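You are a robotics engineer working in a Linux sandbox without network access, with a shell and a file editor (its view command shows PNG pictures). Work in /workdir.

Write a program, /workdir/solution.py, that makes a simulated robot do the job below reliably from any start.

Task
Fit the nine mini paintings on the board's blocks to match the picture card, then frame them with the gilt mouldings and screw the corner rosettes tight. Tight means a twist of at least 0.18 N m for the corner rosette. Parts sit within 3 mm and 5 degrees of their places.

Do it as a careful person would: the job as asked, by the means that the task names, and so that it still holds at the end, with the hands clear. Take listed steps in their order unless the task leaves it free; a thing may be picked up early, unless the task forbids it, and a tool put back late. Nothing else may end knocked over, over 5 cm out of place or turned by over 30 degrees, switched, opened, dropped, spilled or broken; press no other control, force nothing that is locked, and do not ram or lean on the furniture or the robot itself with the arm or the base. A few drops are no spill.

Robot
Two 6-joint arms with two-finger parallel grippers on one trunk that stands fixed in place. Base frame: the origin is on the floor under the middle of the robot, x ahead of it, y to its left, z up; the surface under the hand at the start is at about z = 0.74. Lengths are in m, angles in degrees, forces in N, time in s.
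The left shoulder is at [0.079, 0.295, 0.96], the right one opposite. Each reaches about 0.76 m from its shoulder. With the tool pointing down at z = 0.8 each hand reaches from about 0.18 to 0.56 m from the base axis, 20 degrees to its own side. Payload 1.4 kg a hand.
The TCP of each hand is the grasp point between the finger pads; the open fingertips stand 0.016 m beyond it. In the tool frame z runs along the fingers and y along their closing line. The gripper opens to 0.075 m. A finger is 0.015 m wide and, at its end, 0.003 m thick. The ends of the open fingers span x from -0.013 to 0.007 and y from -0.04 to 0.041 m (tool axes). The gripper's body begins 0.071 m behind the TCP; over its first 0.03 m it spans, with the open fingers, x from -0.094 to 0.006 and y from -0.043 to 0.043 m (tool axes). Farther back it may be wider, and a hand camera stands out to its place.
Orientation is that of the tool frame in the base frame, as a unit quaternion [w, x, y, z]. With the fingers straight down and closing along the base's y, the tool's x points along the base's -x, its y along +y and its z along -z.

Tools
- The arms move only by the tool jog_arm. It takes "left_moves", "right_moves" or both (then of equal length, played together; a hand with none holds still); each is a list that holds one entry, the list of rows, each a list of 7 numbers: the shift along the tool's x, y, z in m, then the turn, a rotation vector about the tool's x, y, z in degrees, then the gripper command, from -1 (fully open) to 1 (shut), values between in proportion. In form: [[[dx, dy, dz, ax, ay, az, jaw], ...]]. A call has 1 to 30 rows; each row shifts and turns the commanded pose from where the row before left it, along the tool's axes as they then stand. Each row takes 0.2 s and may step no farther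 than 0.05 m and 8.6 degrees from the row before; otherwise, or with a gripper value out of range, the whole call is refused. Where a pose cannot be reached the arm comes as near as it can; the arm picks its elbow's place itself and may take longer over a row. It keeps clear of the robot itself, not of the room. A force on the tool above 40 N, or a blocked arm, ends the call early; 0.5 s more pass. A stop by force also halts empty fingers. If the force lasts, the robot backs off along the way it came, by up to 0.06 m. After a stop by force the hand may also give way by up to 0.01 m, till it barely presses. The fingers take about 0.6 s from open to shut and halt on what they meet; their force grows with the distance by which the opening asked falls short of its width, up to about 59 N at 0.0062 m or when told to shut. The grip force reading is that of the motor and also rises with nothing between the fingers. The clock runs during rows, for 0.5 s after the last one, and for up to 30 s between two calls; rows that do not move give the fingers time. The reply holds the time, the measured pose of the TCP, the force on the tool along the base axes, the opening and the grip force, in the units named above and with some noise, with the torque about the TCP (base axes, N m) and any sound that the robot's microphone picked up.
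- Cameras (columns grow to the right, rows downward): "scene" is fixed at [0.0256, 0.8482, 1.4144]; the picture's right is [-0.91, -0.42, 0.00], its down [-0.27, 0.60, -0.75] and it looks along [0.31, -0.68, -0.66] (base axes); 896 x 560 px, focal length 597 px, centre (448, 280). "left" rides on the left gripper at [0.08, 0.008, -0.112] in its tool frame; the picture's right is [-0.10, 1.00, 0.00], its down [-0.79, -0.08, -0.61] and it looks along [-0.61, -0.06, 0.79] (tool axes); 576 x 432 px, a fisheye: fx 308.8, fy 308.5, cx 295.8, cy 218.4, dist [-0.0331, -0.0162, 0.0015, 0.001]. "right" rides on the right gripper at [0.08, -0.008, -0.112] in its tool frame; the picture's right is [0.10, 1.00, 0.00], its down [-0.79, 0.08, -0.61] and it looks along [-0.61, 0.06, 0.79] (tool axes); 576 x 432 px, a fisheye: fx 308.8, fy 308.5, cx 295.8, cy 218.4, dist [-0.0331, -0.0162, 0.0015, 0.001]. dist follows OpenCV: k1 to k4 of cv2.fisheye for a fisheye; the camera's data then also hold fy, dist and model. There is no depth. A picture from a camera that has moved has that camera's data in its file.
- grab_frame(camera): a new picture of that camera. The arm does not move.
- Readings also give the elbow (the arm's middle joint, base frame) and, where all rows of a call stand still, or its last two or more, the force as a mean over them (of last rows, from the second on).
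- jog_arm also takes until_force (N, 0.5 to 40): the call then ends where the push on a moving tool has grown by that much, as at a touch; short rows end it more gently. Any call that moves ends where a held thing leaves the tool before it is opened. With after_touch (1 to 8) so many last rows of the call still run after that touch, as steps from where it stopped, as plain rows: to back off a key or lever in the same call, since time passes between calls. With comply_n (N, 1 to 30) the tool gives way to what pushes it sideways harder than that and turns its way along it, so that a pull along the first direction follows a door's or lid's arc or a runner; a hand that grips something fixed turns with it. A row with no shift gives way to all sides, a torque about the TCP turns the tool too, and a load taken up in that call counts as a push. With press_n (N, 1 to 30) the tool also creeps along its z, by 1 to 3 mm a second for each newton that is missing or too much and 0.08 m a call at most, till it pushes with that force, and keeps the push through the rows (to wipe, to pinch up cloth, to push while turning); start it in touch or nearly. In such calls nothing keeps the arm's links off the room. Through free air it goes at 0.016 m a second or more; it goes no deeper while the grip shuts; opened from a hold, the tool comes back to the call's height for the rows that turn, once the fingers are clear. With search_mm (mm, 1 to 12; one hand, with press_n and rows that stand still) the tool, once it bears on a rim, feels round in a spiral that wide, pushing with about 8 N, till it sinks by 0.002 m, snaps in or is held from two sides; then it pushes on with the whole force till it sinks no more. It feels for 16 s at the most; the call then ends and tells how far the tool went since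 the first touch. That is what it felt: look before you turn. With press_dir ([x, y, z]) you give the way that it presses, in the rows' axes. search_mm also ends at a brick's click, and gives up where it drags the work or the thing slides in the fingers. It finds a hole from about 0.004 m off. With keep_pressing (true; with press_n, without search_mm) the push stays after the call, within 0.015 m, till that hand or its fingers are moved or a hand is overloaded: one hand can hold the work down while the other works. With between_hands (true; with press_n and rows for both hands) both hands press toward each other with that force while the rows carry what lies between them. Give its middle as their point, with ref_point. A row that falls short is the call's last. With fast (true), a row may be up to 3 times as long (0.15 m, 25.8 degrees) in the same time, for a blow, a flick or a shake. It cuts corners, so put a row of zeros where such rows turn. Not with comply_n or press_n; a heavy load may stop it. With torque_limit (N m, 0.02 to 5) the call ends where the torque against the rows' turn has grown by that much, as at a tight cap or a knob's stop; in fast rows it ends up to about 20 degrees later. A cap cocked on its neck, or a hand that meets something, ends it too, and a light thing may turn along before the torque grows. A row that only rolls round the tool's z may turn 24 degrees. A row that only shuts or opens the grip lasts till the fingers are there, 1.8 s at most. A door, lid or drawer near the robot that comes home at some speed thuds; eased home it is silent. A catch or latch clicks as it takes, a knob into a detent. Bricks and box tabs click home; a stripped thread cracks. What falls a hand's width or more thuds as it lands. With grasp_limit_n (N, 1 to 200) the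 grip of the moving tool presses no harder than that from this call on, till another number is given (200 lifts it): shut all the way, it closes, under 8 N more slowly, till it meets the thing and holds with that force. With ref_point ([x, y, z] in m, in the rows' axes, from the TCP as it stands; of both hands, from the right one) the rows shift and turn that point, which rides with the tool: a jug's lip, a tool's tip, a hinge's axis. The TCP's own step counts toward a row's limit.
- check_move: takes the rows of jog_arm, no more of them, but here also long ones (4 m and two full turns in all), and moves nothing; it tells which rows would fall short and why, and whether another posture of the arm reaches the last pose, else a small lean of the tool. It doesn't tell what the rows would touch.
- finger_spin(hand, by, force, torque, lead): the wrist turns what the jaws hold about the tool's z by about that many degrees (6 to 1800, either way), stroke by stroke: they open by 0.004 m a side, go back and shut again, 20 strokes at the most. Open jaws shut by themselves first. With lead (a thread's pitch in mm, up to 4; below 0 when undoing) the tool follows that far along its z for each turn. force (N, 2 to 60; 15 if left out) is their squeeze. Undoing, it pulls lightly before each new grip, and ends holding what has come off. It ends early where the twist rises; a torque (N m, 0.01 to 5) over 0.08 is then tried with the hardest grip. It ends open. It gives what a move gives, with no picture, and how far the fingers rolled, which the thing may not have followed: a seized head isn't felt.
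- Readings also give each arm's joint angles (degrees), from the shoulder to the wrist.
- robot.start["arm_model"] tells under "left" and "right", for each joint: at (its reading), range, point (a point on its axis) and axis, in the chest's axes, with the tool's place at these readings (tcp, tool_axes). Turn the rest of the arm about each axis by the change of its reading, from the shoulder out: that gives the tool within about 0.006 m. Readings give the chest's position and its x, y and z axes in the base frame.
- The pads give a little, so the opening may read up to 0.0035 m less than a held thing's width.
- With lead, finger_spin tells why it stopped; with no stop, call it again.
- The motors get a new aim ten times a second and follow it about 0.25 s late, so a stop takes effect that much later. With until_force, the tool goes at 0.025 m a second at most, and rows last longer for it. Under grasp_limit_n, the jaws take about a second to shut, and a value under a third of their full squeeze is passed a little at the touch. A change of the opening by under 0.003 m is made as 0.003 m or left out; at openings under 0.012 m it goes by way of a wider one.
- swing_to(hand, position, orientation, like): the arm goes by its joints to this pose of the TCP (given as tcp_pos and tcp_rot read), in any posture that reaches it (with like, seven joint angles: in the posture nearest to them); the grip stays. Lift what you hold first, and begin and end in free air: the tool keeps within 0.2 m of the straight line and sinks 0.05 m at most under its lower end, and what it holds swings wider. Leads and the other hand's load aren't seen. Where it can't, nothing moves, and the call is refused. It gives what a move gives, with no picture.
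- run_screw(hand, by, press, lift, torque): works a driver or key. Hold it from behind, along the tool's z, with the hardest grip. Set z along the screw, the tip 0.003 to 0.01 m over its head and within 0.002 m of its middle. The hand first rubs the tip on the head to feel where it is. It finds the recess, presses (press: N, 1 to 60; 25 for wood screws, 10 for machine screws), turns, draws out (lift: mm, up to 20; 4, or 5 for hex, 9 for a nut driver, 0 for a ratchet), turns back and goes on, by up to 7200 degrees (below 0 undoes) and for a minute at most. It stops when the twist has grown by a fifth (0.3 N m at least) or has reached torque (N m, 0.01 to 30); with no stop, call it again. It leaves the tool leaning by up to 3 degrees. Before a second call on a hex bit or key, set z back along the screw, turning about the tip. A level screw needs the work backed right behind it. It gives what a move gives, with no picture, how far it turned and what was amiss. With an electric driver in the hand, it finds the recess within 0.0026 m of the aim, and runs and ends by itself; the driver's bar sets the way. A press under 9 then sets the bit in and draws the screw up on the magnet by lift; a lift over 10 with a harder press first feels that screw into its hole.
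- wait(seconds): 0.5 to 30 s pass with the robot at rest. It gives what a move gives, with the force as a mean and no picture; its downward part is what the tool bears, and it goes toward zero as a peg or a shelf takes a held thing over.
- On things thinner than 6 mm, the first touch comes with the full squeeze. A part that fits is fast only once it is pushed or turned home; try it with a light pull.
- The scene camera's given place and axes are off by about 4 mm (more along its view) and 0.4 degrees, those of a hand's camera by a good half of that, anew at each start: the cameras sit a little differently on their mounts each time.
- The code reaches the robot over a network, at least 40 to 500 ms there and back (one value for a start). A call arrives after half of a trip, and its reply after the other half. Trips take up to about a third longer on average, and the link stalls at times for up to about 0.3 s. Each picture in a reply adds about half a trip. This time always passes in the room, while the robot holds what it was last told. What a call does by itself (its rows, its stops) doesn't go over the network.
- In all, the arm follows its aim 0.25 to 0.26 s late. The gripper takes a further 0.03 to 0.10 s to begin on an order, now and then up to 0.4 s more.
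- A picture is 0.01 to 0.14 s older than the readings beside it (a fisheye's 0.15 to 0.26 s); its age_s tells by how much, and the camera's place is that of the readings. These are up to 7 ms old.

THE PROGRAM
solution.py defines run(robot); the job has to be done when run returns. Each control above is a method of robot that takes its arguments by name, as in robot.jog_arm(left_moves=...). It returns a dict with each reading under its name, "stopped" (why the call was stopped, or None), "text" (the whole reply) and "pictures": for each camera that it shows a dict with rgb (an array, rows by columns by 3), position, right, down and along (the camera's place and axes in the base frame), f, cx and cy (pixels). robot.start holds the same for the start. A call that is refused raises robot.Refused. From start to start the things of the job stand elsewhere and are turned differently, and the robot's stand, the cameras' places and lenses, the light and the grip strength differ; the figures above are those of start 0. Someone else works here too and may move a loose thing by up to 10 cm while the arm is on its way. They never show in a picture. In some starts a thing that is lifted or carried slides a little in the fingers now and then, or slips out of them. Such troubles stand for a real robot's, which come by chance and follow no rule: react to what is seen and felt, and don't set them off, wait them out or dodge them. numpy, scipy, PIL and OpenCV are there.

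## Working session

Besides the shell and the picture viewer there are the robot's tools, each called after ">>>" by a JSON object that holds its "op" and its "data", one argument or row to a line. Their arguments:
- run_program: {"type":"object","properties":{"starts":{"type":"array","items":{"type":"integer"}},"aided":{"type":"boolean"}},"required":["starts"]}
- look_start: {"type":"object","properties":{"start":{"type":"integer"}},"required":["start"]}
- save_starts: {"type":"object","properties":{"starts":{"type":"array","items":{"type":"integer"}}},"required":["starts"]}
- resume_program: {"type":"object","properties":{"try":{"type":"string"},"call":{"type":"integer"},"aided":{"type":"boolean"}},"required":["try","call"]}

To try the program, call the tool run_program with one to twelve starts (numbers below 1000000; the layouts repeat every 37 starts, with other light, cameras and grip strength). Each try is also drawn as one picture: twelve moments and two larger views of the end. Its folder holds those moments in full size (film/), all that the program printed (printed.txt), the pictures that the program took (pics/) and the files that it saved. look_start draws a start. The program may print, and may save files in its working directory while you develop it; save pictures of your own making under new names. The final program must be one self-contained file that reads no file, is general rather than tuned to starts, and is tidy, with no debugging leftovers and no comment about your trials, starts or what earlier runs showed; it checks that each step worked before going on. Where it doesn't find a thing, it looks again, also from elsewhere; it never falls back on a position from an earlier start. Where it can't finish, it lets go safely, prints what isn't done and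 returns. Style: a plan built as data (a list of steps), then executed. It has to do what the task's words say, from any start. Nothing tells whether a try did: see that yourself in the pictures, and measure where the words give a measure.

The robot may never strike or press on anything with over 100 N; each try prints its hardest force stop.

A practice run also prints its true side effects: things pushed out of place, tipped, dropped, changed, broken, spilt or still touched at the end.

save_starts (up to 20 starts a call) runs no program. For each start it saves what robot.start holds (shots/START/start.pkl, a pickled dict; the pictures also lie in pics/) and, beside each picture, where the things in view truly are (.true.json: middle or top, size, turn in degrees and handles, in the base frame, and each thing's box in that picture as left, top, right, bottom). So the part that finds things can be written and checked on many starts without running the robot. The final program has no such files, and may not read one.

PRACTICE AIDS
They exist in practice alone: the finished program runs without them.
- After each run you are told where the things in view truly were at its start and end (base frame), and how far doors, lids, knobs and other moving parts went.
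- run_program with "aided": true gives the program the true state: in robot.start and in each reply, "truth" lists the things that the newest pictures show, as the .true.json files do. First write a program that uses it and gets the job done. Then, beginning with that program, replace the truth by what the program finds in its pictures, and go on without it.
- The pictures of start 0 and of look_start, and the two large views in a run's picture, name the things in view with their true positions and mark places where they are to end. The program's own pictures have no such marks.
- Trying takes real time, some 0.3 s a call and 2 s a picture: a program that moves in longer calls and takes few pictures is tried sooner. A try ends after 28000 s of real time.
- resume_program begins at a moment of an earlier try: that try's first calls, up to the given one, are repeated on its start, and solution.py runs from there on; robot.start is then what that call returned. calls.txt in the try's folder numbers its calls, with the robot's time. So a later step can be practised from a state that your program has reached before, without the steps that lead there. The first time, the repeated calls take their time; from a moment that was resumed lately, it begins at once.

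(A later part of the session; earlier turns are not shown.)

```bash
cd /workdir && cat dev/runner.py dev/px1.py dev/build.py dev/rv.py dev/tm.py dev/t27.py; ls dev runs
```

```text
"""dev wrapper: traces skills, logs calls, writes checkpoints. Used as: solution.py = source + 'from runner import wrap; run=wrap(globals())'"""
import pickle,time,os,json,traceback,functools,sys
import numpy as np
np.set_printoptions(precision=1,suppress=True,linewidth=220)
class Stop(Exception): pass
class Rec:
    def __init__(s,robot,n=0):
        s.robot=robot;s.start=robot.start;s.Refused=robot.Refused;s.n=n;s.clock=0;s.f=open('calls.pkl','wb');s.pics=0;s.truth=robot.start.get('truth');s.last=robot.start
    def __getattr__(s,name):
        if name.startswith('__'): raise AttributeError(name)
        def f(**k):
            s.n+=1;r=getattr(s.robot,name)(**k);rr={a:b for a,b in r.items() if a!='pictures'};s.clock=r.get('clock',s.clock)
            if name=='grab_frame': s.pics+=1
            else: s.last=r
            if 'truth' in r: s.truth=r['truth']
            pickle.dump((s.n,name,k,rr),s.f);s.f.flush()
            if r.get('stopped') or any('sound' in a or 'reach' in a for a in r) or name in('finger_spin',): s.log('  !',name,r['text'].replace('\n',' | ')[:700] if name=='finger_spin' else [(a,r[a]) for a in r if a=='stopped' or 'sound' in a or 'reach' in a])
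            return r
        return f
def wrap_run(G,resume=None,patch=None):
    def run(robot):
        np=G['np'];inv=np.linalg.inv;MM=.001;DEG=np.pi/180;out=open('trace.txt','w');t0=time.time();depth=[0]
        R=Rec(robot)
        def log(*a): print('%4d %6.1f'%(R.n,R.clock),' '*depth[0],*a,file=out,flush=True)
        R.log=log;G['log']=log
        fmt=G['fmt']=lambda T:np.round(G['step_of'](T)/([MM]*3+[DEG]*3),1)
        def desc(T): return '(%.3f %.3f %.3f h%.0f t%.0f)'%(*T[:3,3],G['yaw_of'](T)/DEG,np.degrees(np.arcsin(T[2,0]))*1)
        def hook(cls,name,after=None,before=None):
            o=getattr(cls,name)
            def f(*a,**k):
                if before: log(name,*before(*a,**k));depth[0]+=1
                try: r=o(*a,**k)
                finally:
                    if before: depth[0]-=1
                if after: log(name,*after(r,*a,**k))
                return r
            setattr(cls,name,f)
        Job,Scene,Arm,View=G['Job'],G['Scene'],G['Arm'],G['View']
        ofit=G['fit_within'];last=[None]
        def fit(*a,**k): last[0]=ofit(*a,**k);return last[0]
        G['fit_within']=fit;q=lambda:'n%d s%.2f'%(last[0].count,last[0].support)
        os.makedirs('views',exist_ok=True);olook=Job.look
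        def look(s,a):
            v=olook(s,a);v.n=R.n
            pickle.dump(dict(arm=a.name,joints=a.joints,gap=a.gap,cal=a.calibration,frame=a.frame,mount=a.given_mount,load=a.load if a.held else None,held=s.scene.parts.index(a.held) if a.held else None,board=s.scene.board,
                parts=[(p.pose,p.place) for p in s.scene.parts],lens={k:x for k,x in v.lens.items() if k!='rgb'},png=G['cv2'].imencode('.png',v.lens['rgb'])[1]),open('views/%d.pkl'%R.n,'wb'))
            return v
        Job.look=look
        hook(Job,'take',before=lambda s,h:(h.arm.name,h.part.kind.name,s.scene.parts.index(h.part),'from',desc(h.source@h.grasp),'to',desc(h.target@h.grasp),'final' if h.final else 'stage','e%.1f'%h.effort))
        hook(Job,'lower',after=lambda r,s,a,h,w:(fmt(inv(h)@a.hand),r));hook(Job,'grasp',after=lambda r,s,a,h,w,l:('gap',a.gap))
        LL=[];osl=Job.see_load
        def see_load(s,v):
            r=osl(s,v);LL[:]=[fmt(v.arm.load)[[0,2]],'p%.1f'%(np.arctan2(v.arm.load[0,2],v.arm.load[2,2])/DEG),q().split()[1]] if r else ['-']
            if sys._getframe(1).f_code.co_name!='see_work': log('see_load',*LL)
            return r
        Job.see_load=see_load
        hook(Job,'see_work',after=lambda r,s,a:(fmt(inv(min(G['PAINTING_PLACES'] if a.held.kind.name=='painting' else G['MOULDING_PLACES'] if a.held.kind.name=='moulding' else G['ROSETTE_PLACES'],key=lambda p:np.linalg.norm((p-r)[:2,3])))@r),'B',fmt(s.scene.board)[[0,1,5]],q(),'F',a.force,'L',*LL))
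        hook(Job,'steer',before=lambda *a,**k:())
        hook(Job,'lay_down',before=lambda s,a,T:(desc(T),))
        hook(Job,'find',before=lambda s,p:(p.kind.name,))
        hook(Job,'slide_board',before=lambda s,g:(desc(s.scene.board),desc(g)),after=lambda r,s,g:(desc(s.scene.board),))
        hook(Job,'get_to_know',after=lambda r,s,a:(a.name,desc(r[1]),a.fingertips is not None,a.calibration/([DEG]*6+[MM]*3+[DEG]*2+[MM]*3+[DEG]*3)))
        hook(Job,'survey',after=lambda r,s:([None if p.pose is None else desc(p.pose) for p in s.scene.parts],))
        osight=Scene.sight
        def sight(s,v,p,g,*a,**k):
            r=osight(s,v,p,g,*a,**k)
            if sys._getframe(1).f_code.co_name not in('<listcomp>','identify','see_load'): log(' sight',p.kind.name,*(('OK',fmt(inv(g)@r.pose),'n%d s%.2f'%(r.count,r.support)) if r else ('FAIL',fmt(inv(g)@last[0].pose),q())))
            return r
        Scene.sight=sight
        if resume: R.start=pickle.load(open('/workdir/shots/0/start.pkl','rb'))
        job=Job(R)
        if resume:
            ck=pickle.load(open(resume(robot) if callable(resume) else resume,'rb'));R.n=ck['n'];restore(G,job,ck)
        if resume: dump(G,job,R.n)
        oatt=G['attempt'];bad=[];LIMIT=G.setdefault('LIMIT',[10])
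        def attempt(j,name,action):
            if j.scene.parts and not any(a.held for a in j.arms): dump(G,j,R.n)
            if len(bad)>LIMIT[0] and name not in('recover','clear the hands'): raise Stop()
            log('=====',name,'real %.0f cpu %.0f'%(time.time()-t0,time.process_time()))
            def act():
                try: action()
                except (G['Setback'],R.Refused) as e: log('SETBACK',repr(e));bad.append(e);depth[0]=0;raise
            return oatt(j,name,act)
        G['attempt']=attempt;G['Job']=lambda r:job;G['JobClass']=Job
        try:
            if patch: patch(G,job,R)
            G['plain_run'](R)
        except Stop: log('STOPPED');print('dev stop')
        except Exception: log(traceback.format_exc());print(traceback.format_exc()[-900:])
        log('END real %.0f cpu %.0f pics %d'%(time.time()-t0,time.process_time(),R.pics))
    return run
def places(G): return G['PAINTING_PLACES']+G['MOULDING_PLACES']+G['ROSETTE_PLACES']
def dump(G,j,n):
    S=j.scene;P=places(G);os.makedirs('ck',exist_ok=True)
    if not os.path.exists('ck/maps.npz'): np.savez_compressed('ck/maps.npz',off_table=S.off_table,card_relief=S.card_relief)
    pickle.dump(dict(n=n,maps=os.path.abspath('ck/maps.npz'),arms=[{k:v for k,v in a.__dict__.items() if k not in('robot','picture')} for a in j.arms],
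        scene={k:v for k,v in S.__dict__.items() if k not in('parts','paintings','off_table','card_relief')},
        parts=[dict({k:v for k,v in p.__dict__.items() if k not in('kind','shape','pattern','place')},kind=p.kind.name,art=p.shape[0].colour,place=next((i for i,x in enumerate(P) if x is p.place),None)) for p in S.parts]),open('ck/%d.pkl'%n,'wb'))
def restore(G,j,ck):
    S=j.scene;P=places(G);S.__dict__.update(ck['scene']);S.__dict__.update(np.load(ck['maps']));S.parts=[]
    for a,d in zip(j.arms,ck['arms']): a.__dict__.update(d)
    for d in ck['parts']:
        d=dict(d);k=d.pop('kind').upper();art=d.pop('art');pl=d.pop('place')
        p=G['Part'](G[k],G['painting_shape'](art) if k=='PAINTING' else G[k+'_SHAPE']);p.__dict__.update(d);p.place=None if pl is None else P[pl];S.parts.append(p)
    S.paintings=S.parts[:9]
import numpy as np
def patch(G,job,R):
    globals().update({k:v for k,v in G.items() if k not in('patch',)})
    import tm;log=R.log
    def tr():
        b,o=tm.rel(R.truth);log('TRUTH',b and (b['centre'][:2],b['yaw']),o)
    def run(robot):
        S=job.scene;place=ROSETTE_PLACES[1];part=S.part_at(place)
        poses,eff=job.room(part).fitting(ROSETTE,S.board@place);k,a,g=np.unravel_index(eff.argmin(),eff.shape);arm=job.arms[a];gr=shift(z=1.5*MM)@ROSETTE.grasps[g];log(k*15,arm.name,TILTS[g],eff.min())
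        depth=2.2*MM;arm.opening=.044
        def H(ang,dz=0): return levelled(S.board)@place@shift(z=dz-depth)@HEADINGS[k]@turn(Z,-ang)@gr
        job.travel(arm,H(0,.03))
        for i in range(14):
            arm.go(H(0,6*MM),rest=2);v=job.look(arm);ok=S.sight_board(v);tr()
            arm.go(H(0),stride=5*MM,rest=2);arm.settle(H(0),1*MM,2);e0=fmt(inv(H(0))@arm.hand)[:3];arm.grip(0);e1=fmt(inv(H(0))@arm.hand)[:3]
            if i<10:
                arm.go(*[H(t,-t/(2*np.pi)*MM-1*MM) for t in np.linspace(0,STROKE,23)[1:]],rest=1,free=False)
                log(i,ok,e0,e1,fmt(inv(H(STROKE))@arm.hand),'gap',arm.gap,'F',arm.force,'T',arm.torque[2])
            else:
                for t in np.arange(12,181,12)*DEG:
                    arm.go(H(t,-t/(2*np.pi)*MM-1*MM),rest=2,free=False);log(i,round(t/DEG),fmt(inv(H(t))@arm.hand),'gap',arm.gap,'F',arm.force,'T',arm.torque[2])
                    if abs(arm.torque[2])>.12: job.look(arm);tr()
                    if abs(arm.torque[2])>.6 or abs(fmt(inv(H(t))@arm.hand)[5])>6: break
            depth+=.5*MM
            arm.go(arm.hand,free=False);arm.grip(.044);t=wrap(yaw_of(H(0))-yaw_of(arm.hand)-np.pi/2)+np.pi/2
            arm.go(*[H(x,6*MM) for x in np.linspace(t,0,14)],free=False,rest=0)
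            if t<STROKE-10*DEG: break
        arm.go(H(0,.04),rest=2);job.look(arm);tr()
    G['plain_run']=run
"""build.py [dev [resume_ck] [patch_module]]"""
import sys;sys.path.insert(0,'/workdir/dev')
from lab import source
s=source();a=sys.argv[1:]
if a:
    ck=a[1] if len(a)>1 and a[1]!='-' else None;pm=a[2] if len(a)>2 else None
    s+=f"\n\nimport sys;sys.path.insert(0,'/workdir/dev')\nimport runner\nplain_run=run\n"+(f"from {pm} import patch\n" if pm else "patch=None\n")+f"run=runner.wrap_run(globals(),{ck!r},patch)\n"
open('/workdir/solution.py','w').write(s);compile(s,'s','exec');print(len(s.splitlines()),'lines')
"""replay helpers for traced runs"""
import sys; sys.path.insert(0,'/workdir/dev')
from lab import *
load(globals())
import runner
START=pickle.load(open('/workdir/shots/0/start.pkl','rb'))
class Rb: start=START
def calls(d):
    f=open(f'/workdir/runs/{d}/calls.pkl','rb');o=[]
    while True:
        try: o.append(pickle.load(f))
        except EOFError: return o
def fmt(T): return np.round(step_of(T)/([MM]*3+[DEG]*3),1)
def job_at(d,n):
    import os
    ks=sorted(int(f[:-4]) for f in os.listdir(f'/workdir/runs/{d}/ck') if f.endswith('pkl'));k=max([x for x in ks if x<=n] or ks[:1])
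    j=Job(Rb);runner.restore(globals(),j,pickle.load(open(f'/workdir/runs/{d}/ck/{k}.pkl','rb')));return j
def view_at(d,n,j=None):
    j=j or job_at(d,n);r=pickle.load(open(f'/workdir/runs/{d}/views/{n}.pkl','rb'));a=j.arms[r['arm']=='right']
    a.joints,a.gap,a.calibration,a.frame,a.given_mount,a.load=r['joints'],r['gap'],r['cal'],r['frame'],r['mount'],r['load']
    if 'slack' in r: a.slack=r['slack']
    P=runner.places(globals());j.scene.board=r['board']
    for p,(T,pl) in zip(j.scene.parts,r['parts']): p.pose=T;p.place=None if pl is None else next(x for x in P if np.allclose(x,pl))
    a.held=None if r['held'] is None else j.scene.parts[r['held']]
    return j,View(a,dict(r['lens'],rgb=cv2.imdecode(r['png'],1)))
def overlay(v,items=(),S=2,clear=None,crop=None):
    im=cv2.resize(v.lens['rgb'],None,fx=S,fy=S,interpolation=cv2.INTER_CUBIC)
    cs,_=cv2.findContours(cv2.resize(v.clear if clear is None else clear,None,fx=S,fy=S),cv2.RETR_LIST,cv2.CHAIN_APPROX_NONE);cv2.drawContours(im,cs,-1,(255,0,255),1)
    for sh,T in items:
        P=visible_edges(sh,apply(inv(T),place_of(v.camera)))[0]
        for u in (v.pixels(apply(T,P))+.5)*S-.5: cv2.circle(im,tuple(np.round(u*16).astype(int)),12,(0,255,0),-1,cv2.LINE_AA,4)
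    if crop is not None:
        c=np.round(v.pixels(np.array(crop[0]))*S).astype(int);h=int(crop[1]*S);im=cv2.copyMakeBorder(im,h,h,h,h,0);c=np.clip(c,0,[int(576*S),int(432*S)]);im=im[c[1]:c[1]+2*h,c[0]:c[0]+2*h]
    return im
def show(d,ns,cols=2,S=1.3,crop=None):
    ims=[]
    for n in ns:
        j,v=view_at(d,n);it=[(j.scene.board_shape(),j.scene.board)]+[(p.shape,p.pose) for p in j.scene.loose() if p.pose is not None]
        if v.arm.held: it.append((v.arm.held.shape,v.hand@v.arm.load))
        im=overlay(v,it,S,crop=crop and (place_of(v.hand),crop));cv2.putText(im,str(n),(5,20),0,.7,(255,255,0),2);ims.append(im)
    sheet(ims,'/workdir/tmp/a.png',cols)
def probe_im(v,shape,T,clear,S=3,win=2.5):
    p=Probes(v,shape,T,clear,8);off,st=p.nearest(win);P,O,_=visible_edges(shape,apply(inv(T),place_of(v.camera)));U=v.pixels(apply(T,P))
    im=cv2.resize(v.lens['rgb'],None,fx=S,fy=S,interpolation=cv2.INTER_CUBIC)
    for u,o,s,ok in zip(U,off,st,p.usable):
        if ok: cv2.circle(im,tuple(np.round(((u+.5)*S-.5)*16).astype(int)),16,(0,255,0) if abs(o)<1 and s>.4 else (255,0,0) if s<=.4 else (0,255,255) if o>0 else (255,0,255),-1,cv2.LINE_AA,4)
    U=U[p.usable];lo=np.maximum((U.min(0)-15)*S,0).astype(int);hi=((U.max(0)+15)*S).astype(int);return im[lo[1]:hi[1],lo[0]:hi[0]]
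if __name__=='__main__':
    a=sys.argv;show(a[1],[int(x) for x in a[2].split(',')],int(a[3]) if len(a)>3 else 2,float(a[4]) if len(a)>4 else 1.3,int(a[5]) if len(a)>5 else None)
"""tm.py RUN [from]: true offsets of mouldings / rosettes in the board frame whenever they change"""
from rv import *
last={}
def rel(th):
    b=[t for t in th if 'board' in t['name']]
    if not b: return None,{}
    b=b[0];B=upright(*b['centre'][:2],TABLE,wrap(b['yaw']*DEG,QUARTER));o={}
    for t in th:
        if 'board' in t['name'] or 'paint' in t['name']: continue
        T=inv(B)@upright(*t['centre'],t['yaw']*DEG)
        if 'mould' in t['name']:
            k=min(range(4),key=lambda k:norm((MOULDING_PLACES[k]-T)[:2,3]));E=inv(MOULDING_PLACES[k])@T
            if norm(E[:2,3])<.02 and E[2,3]<.015: o['M%d'%k]=(round(E[0,3]/MM),round(E[1,3]/MM),round(wrap(yaw_of(E),np.pi)/DEG),round(t['centre'][2]/MM)-759)
        else:
            k=min(range(4),key=lambda k:norm((ROSETTE_PLACES[k]-T)[:2,3]));E=inv(ROSETTE_PLACES[k])@T
            if norm(E[:2,3])<.02: o['R%d'%k]=(round(E[0,3]/MM),round(E[1,3]/MM),round(t['centre'][2]/MM)-740,round(t['yaw']),t['tilt'])
    return b,o
if __name__=='__main__':
  for n,name,k,r in calls(sys.argv[1]):
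    if name=='grab_frame' and 'truth' in r and n>=int((sys.argv+[0])[2]):
        b,o=rel(r['truth']);ch={k:v for k,v in o.items() if k not in last or max(abs(np.subtract(v,last[k])))>1}
        if ch: print(n,b['centre'][:2],b['yaw'],ch)
        last.update(ch)
from rv import *
ims=[]
for d,n,ks in (('022_start9',452,[0]),('022_start9',511,[2]),('022_start9',549,[3,2,0]),('022_start9',625,[3,1]),('019_start9',453,[0]),('019_start27',551,None),('019_start20',556,None),('024_start9',969,[1,3]),('022_start9',740,[2,3])):
    j,v=view_at(d,n);S=j.scene;S.sight_board(v)
    if ks is None:
        m=next(p for p in S.loose(MOULDING) if p.pose is not None and S.over_board(p.pose));ks=[min(range(4),key=lambda k:norm((S.board@MOULDING_PLACES[k]-m.pose)[:2,3]))]
    for k in ks:
        rgb,us=v.flatten(S.board@MOULDING_PLACES[k]@shift(z=.013),(.125,.02),.33*MM);im=rgb*(150/np.percentile(rgb[40:80],90))*(.6+.4*us[...,None]);im[60,::8]=(0,255,0);im[24,::8]=im[96,::8]=(255,0,0)
        cv2.putText(im,'%s %d M%d'%(d[4:],n,k),(3,14),0,.5,(255,255,255),1);ims.append(im)
sheet(ims,'../tmp/a.png',2)
dev:
__pycache__
ba.py
base.py
bfit.py
build.py
ctl.py
ctl2.py
darm.py
ed.py
exp.py
geo1.py
kfit.py
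kfit2.py
kfit3.py
lab.py
layouts.py
mont.py
px1.py
runner.py
rv.py
t1.py
t10.py
t11.py
t12.py
t13.py
t14.py
t15.py
t16.py
t17.py
t18.py
t19.py
t2.py
t20.py
t21.py
t22.py
t23.py
t24.py
t25.py
t26.py
t27.py
t3.py
t4.py
t5.py
t6.py
t7.py
t8.py
t9.py
tm.py
tr.sh
vis.py

runs:
003_start5
004_start0
005_start0
006_start0
007_start0
008_start0
009_start0
010_start0
011_start0
012_start1
012_start20
012_start27
013_start1
014_start1
015_start12
015_start22
015_start23
015_start32
016_start1
016_start22
016_start26
016_start29
017_start26
018_start2
018_start27
019_start20
019_start27
019_start6
019_start9
020_start9
021_start9
022_start9
023_start9
024_start9
```

```bash
cd /workdir/dev && ls ../runs/024_start9 ../runs/024_start9/views | head -60 | tr '\n' ' '; python rv.py 022_start9 511,549,625,829 2 1.4
```

```text
../runs/024_start9: calls.pkl calls.txt ck film film.png pics printed.txt solution.py trace.txt views  ../runs/024_start9/views: 833.pkl 842.pkl 852.pkl 862.pkl 871.pkl 880.pkl 889.pkl 899.pkl 909.pkl 918.pkl 928.pkl 951.pkl 960.pkl 962.pkl 964.pkl 969.pkl Traceback (most recent call last):
  File "/workdir/dev/rv.py", line 49, in <module>
    a=sys.argv;show(a[1],[int(x) for x in a[2].split(',')],int(a[3]) if len(a)>3 else 2,float(a[4]) if len(a)>4 else 1.3,int(a[5]) if len(a)>5 else None)
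               ~~~~^^^^^^^^^^^^^^^^^^^^^^^^^^^^^^^^^^^^^^^^^^^^^^^^^^^^^^^^^^^^^^^^^^^^^^^^^^^^^^^^^^^^^^^^^^^^^^^^^^^^^^^^^^^^^^^^^^^^^^^^^^^^^^^^^^^^^^
  File "/workdir/dev/rv.py", line 38, in show
    j,v=view_at(d,n);it=[(j.scene.board_shape(),j.scene.board)]+[(p.shape,p.pose) for p in j.scene.loose() if p.pose is not None]
        ~~~~~~~^^^^^
  File "/workdir/dev/rv.py", line 19, in view_at
    j=j or job_at(d,n);r=pickle.load(open(f'/workdir/runs/{d}/views/{n}.pkl','rb'));a=j.arms[r['arm']=='right']
                                     ~~~~^^^^^^^^^^^^^^^^^^^^^^^^^^^^^^^^^^^^^^^^^
FileNotFoundError: [Errno 2] No such file or directory: '/workdir/runs/022_start9/views/829.pkl'
```

View /workdir/tmp/a.png

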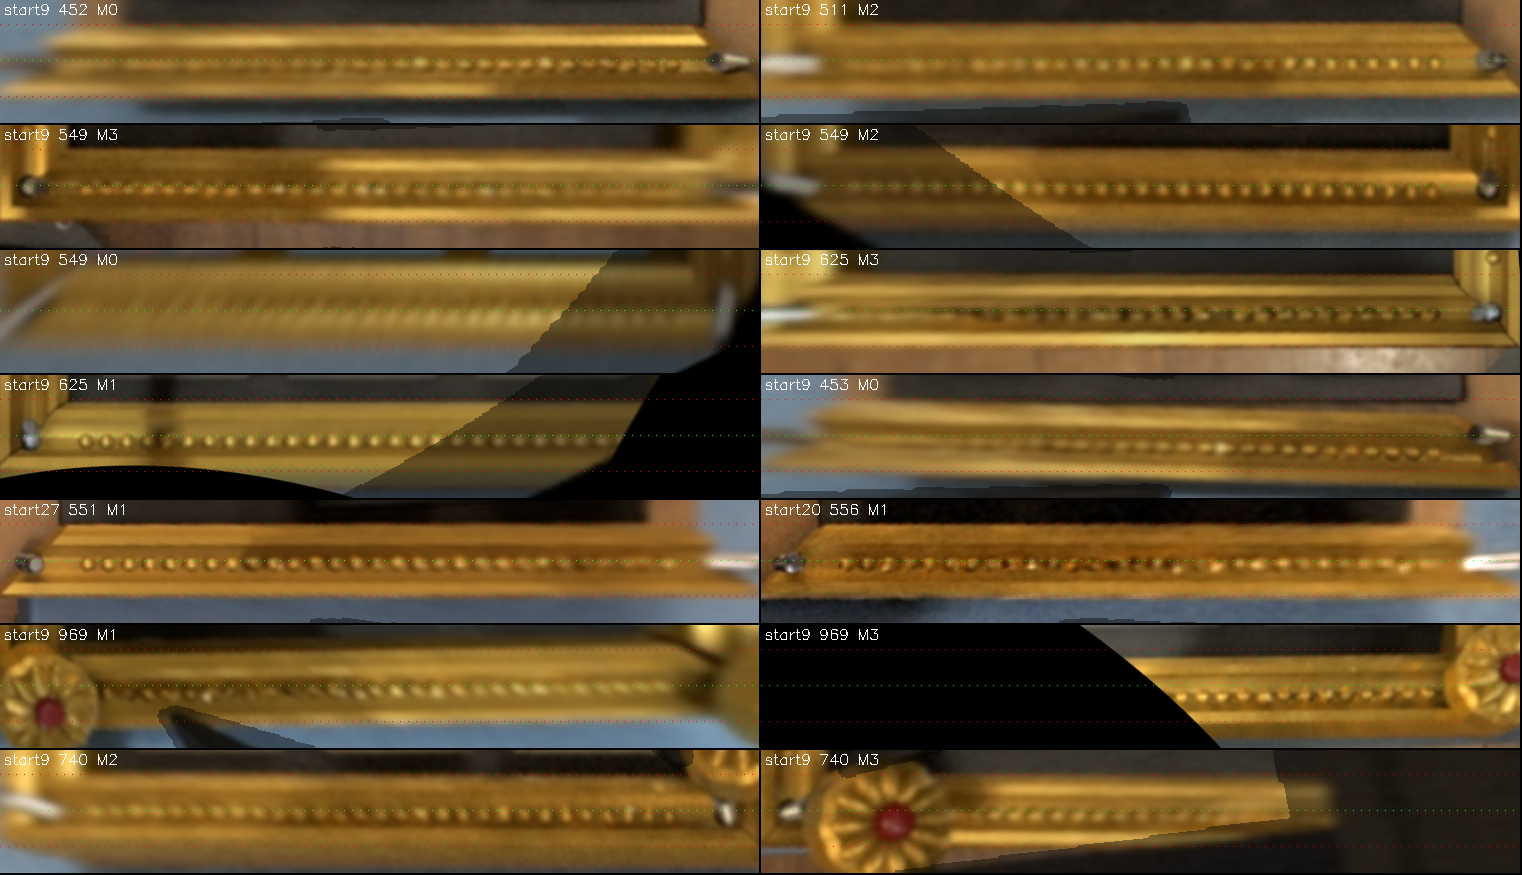

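```bash
cd /workdir && grep -v TRUTH runs/024_start9/trace.txt | cut -c1-170 | tail -42; cd dev; python rv.py 024_start9 833,889,960,969 2 1.3
```

```text
 829    0.0  60 left 10 0.0
 837 1094.7  0 True [0.5 0.3 0. ] [ 0.6  0.6 -0. ] [-1.2 -0.1 -0.1  0.3  0.2  0.6] gap 0.0308 F [ 1.9 -1.5  1.2] T 0.04
 847 1112.5  1 True [ 0.8 -0.8 -0.1] [0.6 0.6 0.1] [-2.8  0.3  0.5  0.2  0.1  0.9] gap 0.0308 F [ 1.9 -0.5 -0.6] T 0.01
 857 1129.3  2 True [ 2.3 -1.4  0.7] [ 2.3 -0.   1.1] [-0.3 -0.   1.3  0.3  0.3  0.6] gap 0.0308 F [ 1.4 -0.7  0.7] T 0.05
 866 1145.3  3 True [ 0.1  0.2 -0.8] [ 0.2  0.3 -0.9] [-3.   0.1 -0.1  0.1  0.2  0.7] gap 0.0308 F [ 2.4 -2.7 -1.4] T 0.01
 875 1161.5  4 True [ 0.3 -0.2  0.3] [ 0.3 -0.   0.3] [-3.1  0.3  0.8  0.1  0.3  0.9] gap 0.0308 F [ 3.1 -0.2  0.3] T 0.0
 884 1177.5  5 True [ 0.1 -0.5  0. ] [ 0.3 -0.   0.3] [-2.5  0.7  0.7  0.   0.3  0.5] gap 0.0308 F [1.1 0.3 0.6] T 0.07
 894 1194.7  6 True [ 0.1 -1.   0.7] [ 0.3 -0.9  1.7] [-3.3  0.7  1.5  0.2  0.5  0.9] gap 0.0308 F [ 1.9 -0.3  1.1] T 0.05
 904 1212.6  7 True [ 0.3 -1.2  0.2] [ 0.2 -0.3  0.6] [-2.5  0.4  0.5  0.4  0.   0.9] gap 0.0304 F [ 3.3  0.4 -0.3] T 0.01
 913 1229.0  8 True [ 0.2  0.9 -0.4] [ 0.1  0.5 -0.4] [-1.8  0.2 -0.4  0.3 -0.3  0.8] gap 0.0304 F [ 2.7 -0.9 -0.5] T 0.02
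 923 1246.6  9 True [-0.9 -1.4  0.2] [-0.5  0.1  0.3] [-5.4  0.8  1.   0.2  0.5  0.8] gap 0.0304 F [2.3 0.1 0. ] T -0.02
 932 1258.8  10 12 [-0.5  0.9 -0.6  0.3 -0.1  0.2] gap 0.0304 F [ 1.4 -0.9  0.7] T -0.02
 933 1260.0  10 24 [-0.3  1.1 -0.7  0.3  0.1  0.3] gap 0.0304 F [-1.6  1.1  1.5] T 0.01
 934 1261.2  10 36 [ 0.1  1.1 -0.7  0.3  0.1  0.6] gap 0.0304 F [-0.3  0.4  0.9] T 0.05
 935 1262.4  10 48 [ 0.3  1.5 -0.7  0.3  0.3  0.5] gap 0.0304 F [-0.1  2.3 -0.4] T -0.03
 936 1263.5  10 60 [-0.3  1.5 -0.8  0.3  0.2  0.6] gap 0.0301 F [-0.7  1.   1.1] T 0.03
 937 1264.7  10 72 [-0.5  1.9 -0.7  0.3  0.5  0.5] gap 0.0301 F [-0.6  2.1  0.4] T 0.04
 938 1265.9  10 84 [-0.6  2.3 -0.5  0.2  0.4  0.5] gap 0.0301 F [-0.4  1.4  2.5] T 0.04
 939 1267.0  10 96 [-0.9  2.4 -0.5  0.2  0.4  0.5] gap 0.0301 F [-0.7  1.4  1.9] T -0.01
 940 1268.2  10 108 [-1.5  2.5 -0.4  0.1  0.4  0.4] gap 0.0301 F [0.  0.1 2.1] T -0.01
 941 1269.4  10 120 [-1.7  2.2 -0.4  0.1  0.4  0.6] gap 0.0301 F [-0.5  0.7  2.5] T 0.01
 942 1270.5  10 132 [-2.4  2.3 -0.4  0.   0.4  0.7] gap 0.0301 F [ 0.  -0.8  2.8] T 0.0
 943 1271.7  10 144 [-2.5  2.2 -0.   0.2  0.5  0.9] gap 0.0301 F [ 2.8  0.8 -1.3] T -0.02
 944 1272.9  10 156 [-2.7  2.1  0.1  0.3  0.3  0.9] gap 0.0301 F [ 2.9  0.1 -1. ] T 0.04
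 945 1274.0  10 168 [-3.   1.8 -0.1  0.2  0.3  0.9] gap 0.0301 F [ 0.9  0.1 -1. ] T 0.0
 946 1275.2  10 180 [-3.2  1.2  0.1  0.3  0.5  0.9] gap 0.0301 F [ 1.5 -0.2 -0.8] T 0.01
 956 1288.5  11 12 [-0.  -0.1 -1.1 -0.1 -0.1  0.3] gap 0.0301 F [-0.2 -0.2 -0.5] T 0.04
 957 1289.7  11 24 [-0.   0.2 -1.2 -0.1 -0.1  0.4] gap 0.0301 F [-0.9  1.6  1.9] T 0.04
 958 1290.9  11 36 [-0.3  1.2 -1.3  0.   0.1  0.4] gap 0.0301 F [-0.7  0.7  0.2] T 0.06
 959 1292.0  11 48 [-0.3  1.9 -1.3  0.4  0.2  1.9] gap 0.0301 F [-1.1  0.6 -0.8] T 0.29
 961 1293.3  11 60 [ 0.2  2.3 -1.3  0.7  0.   3.8] gap 0.0297 F [-1.5  0.2  2. ] T 0.5
 963 1294.8  11 72 [ 0.3  2.9 -1.2  1.  -0.   5.6] gap 0.0301 F [-0.5  0.2 -0.1] T 0.83
 969 1301.6  END real 388 cpu 11 pics 16
```

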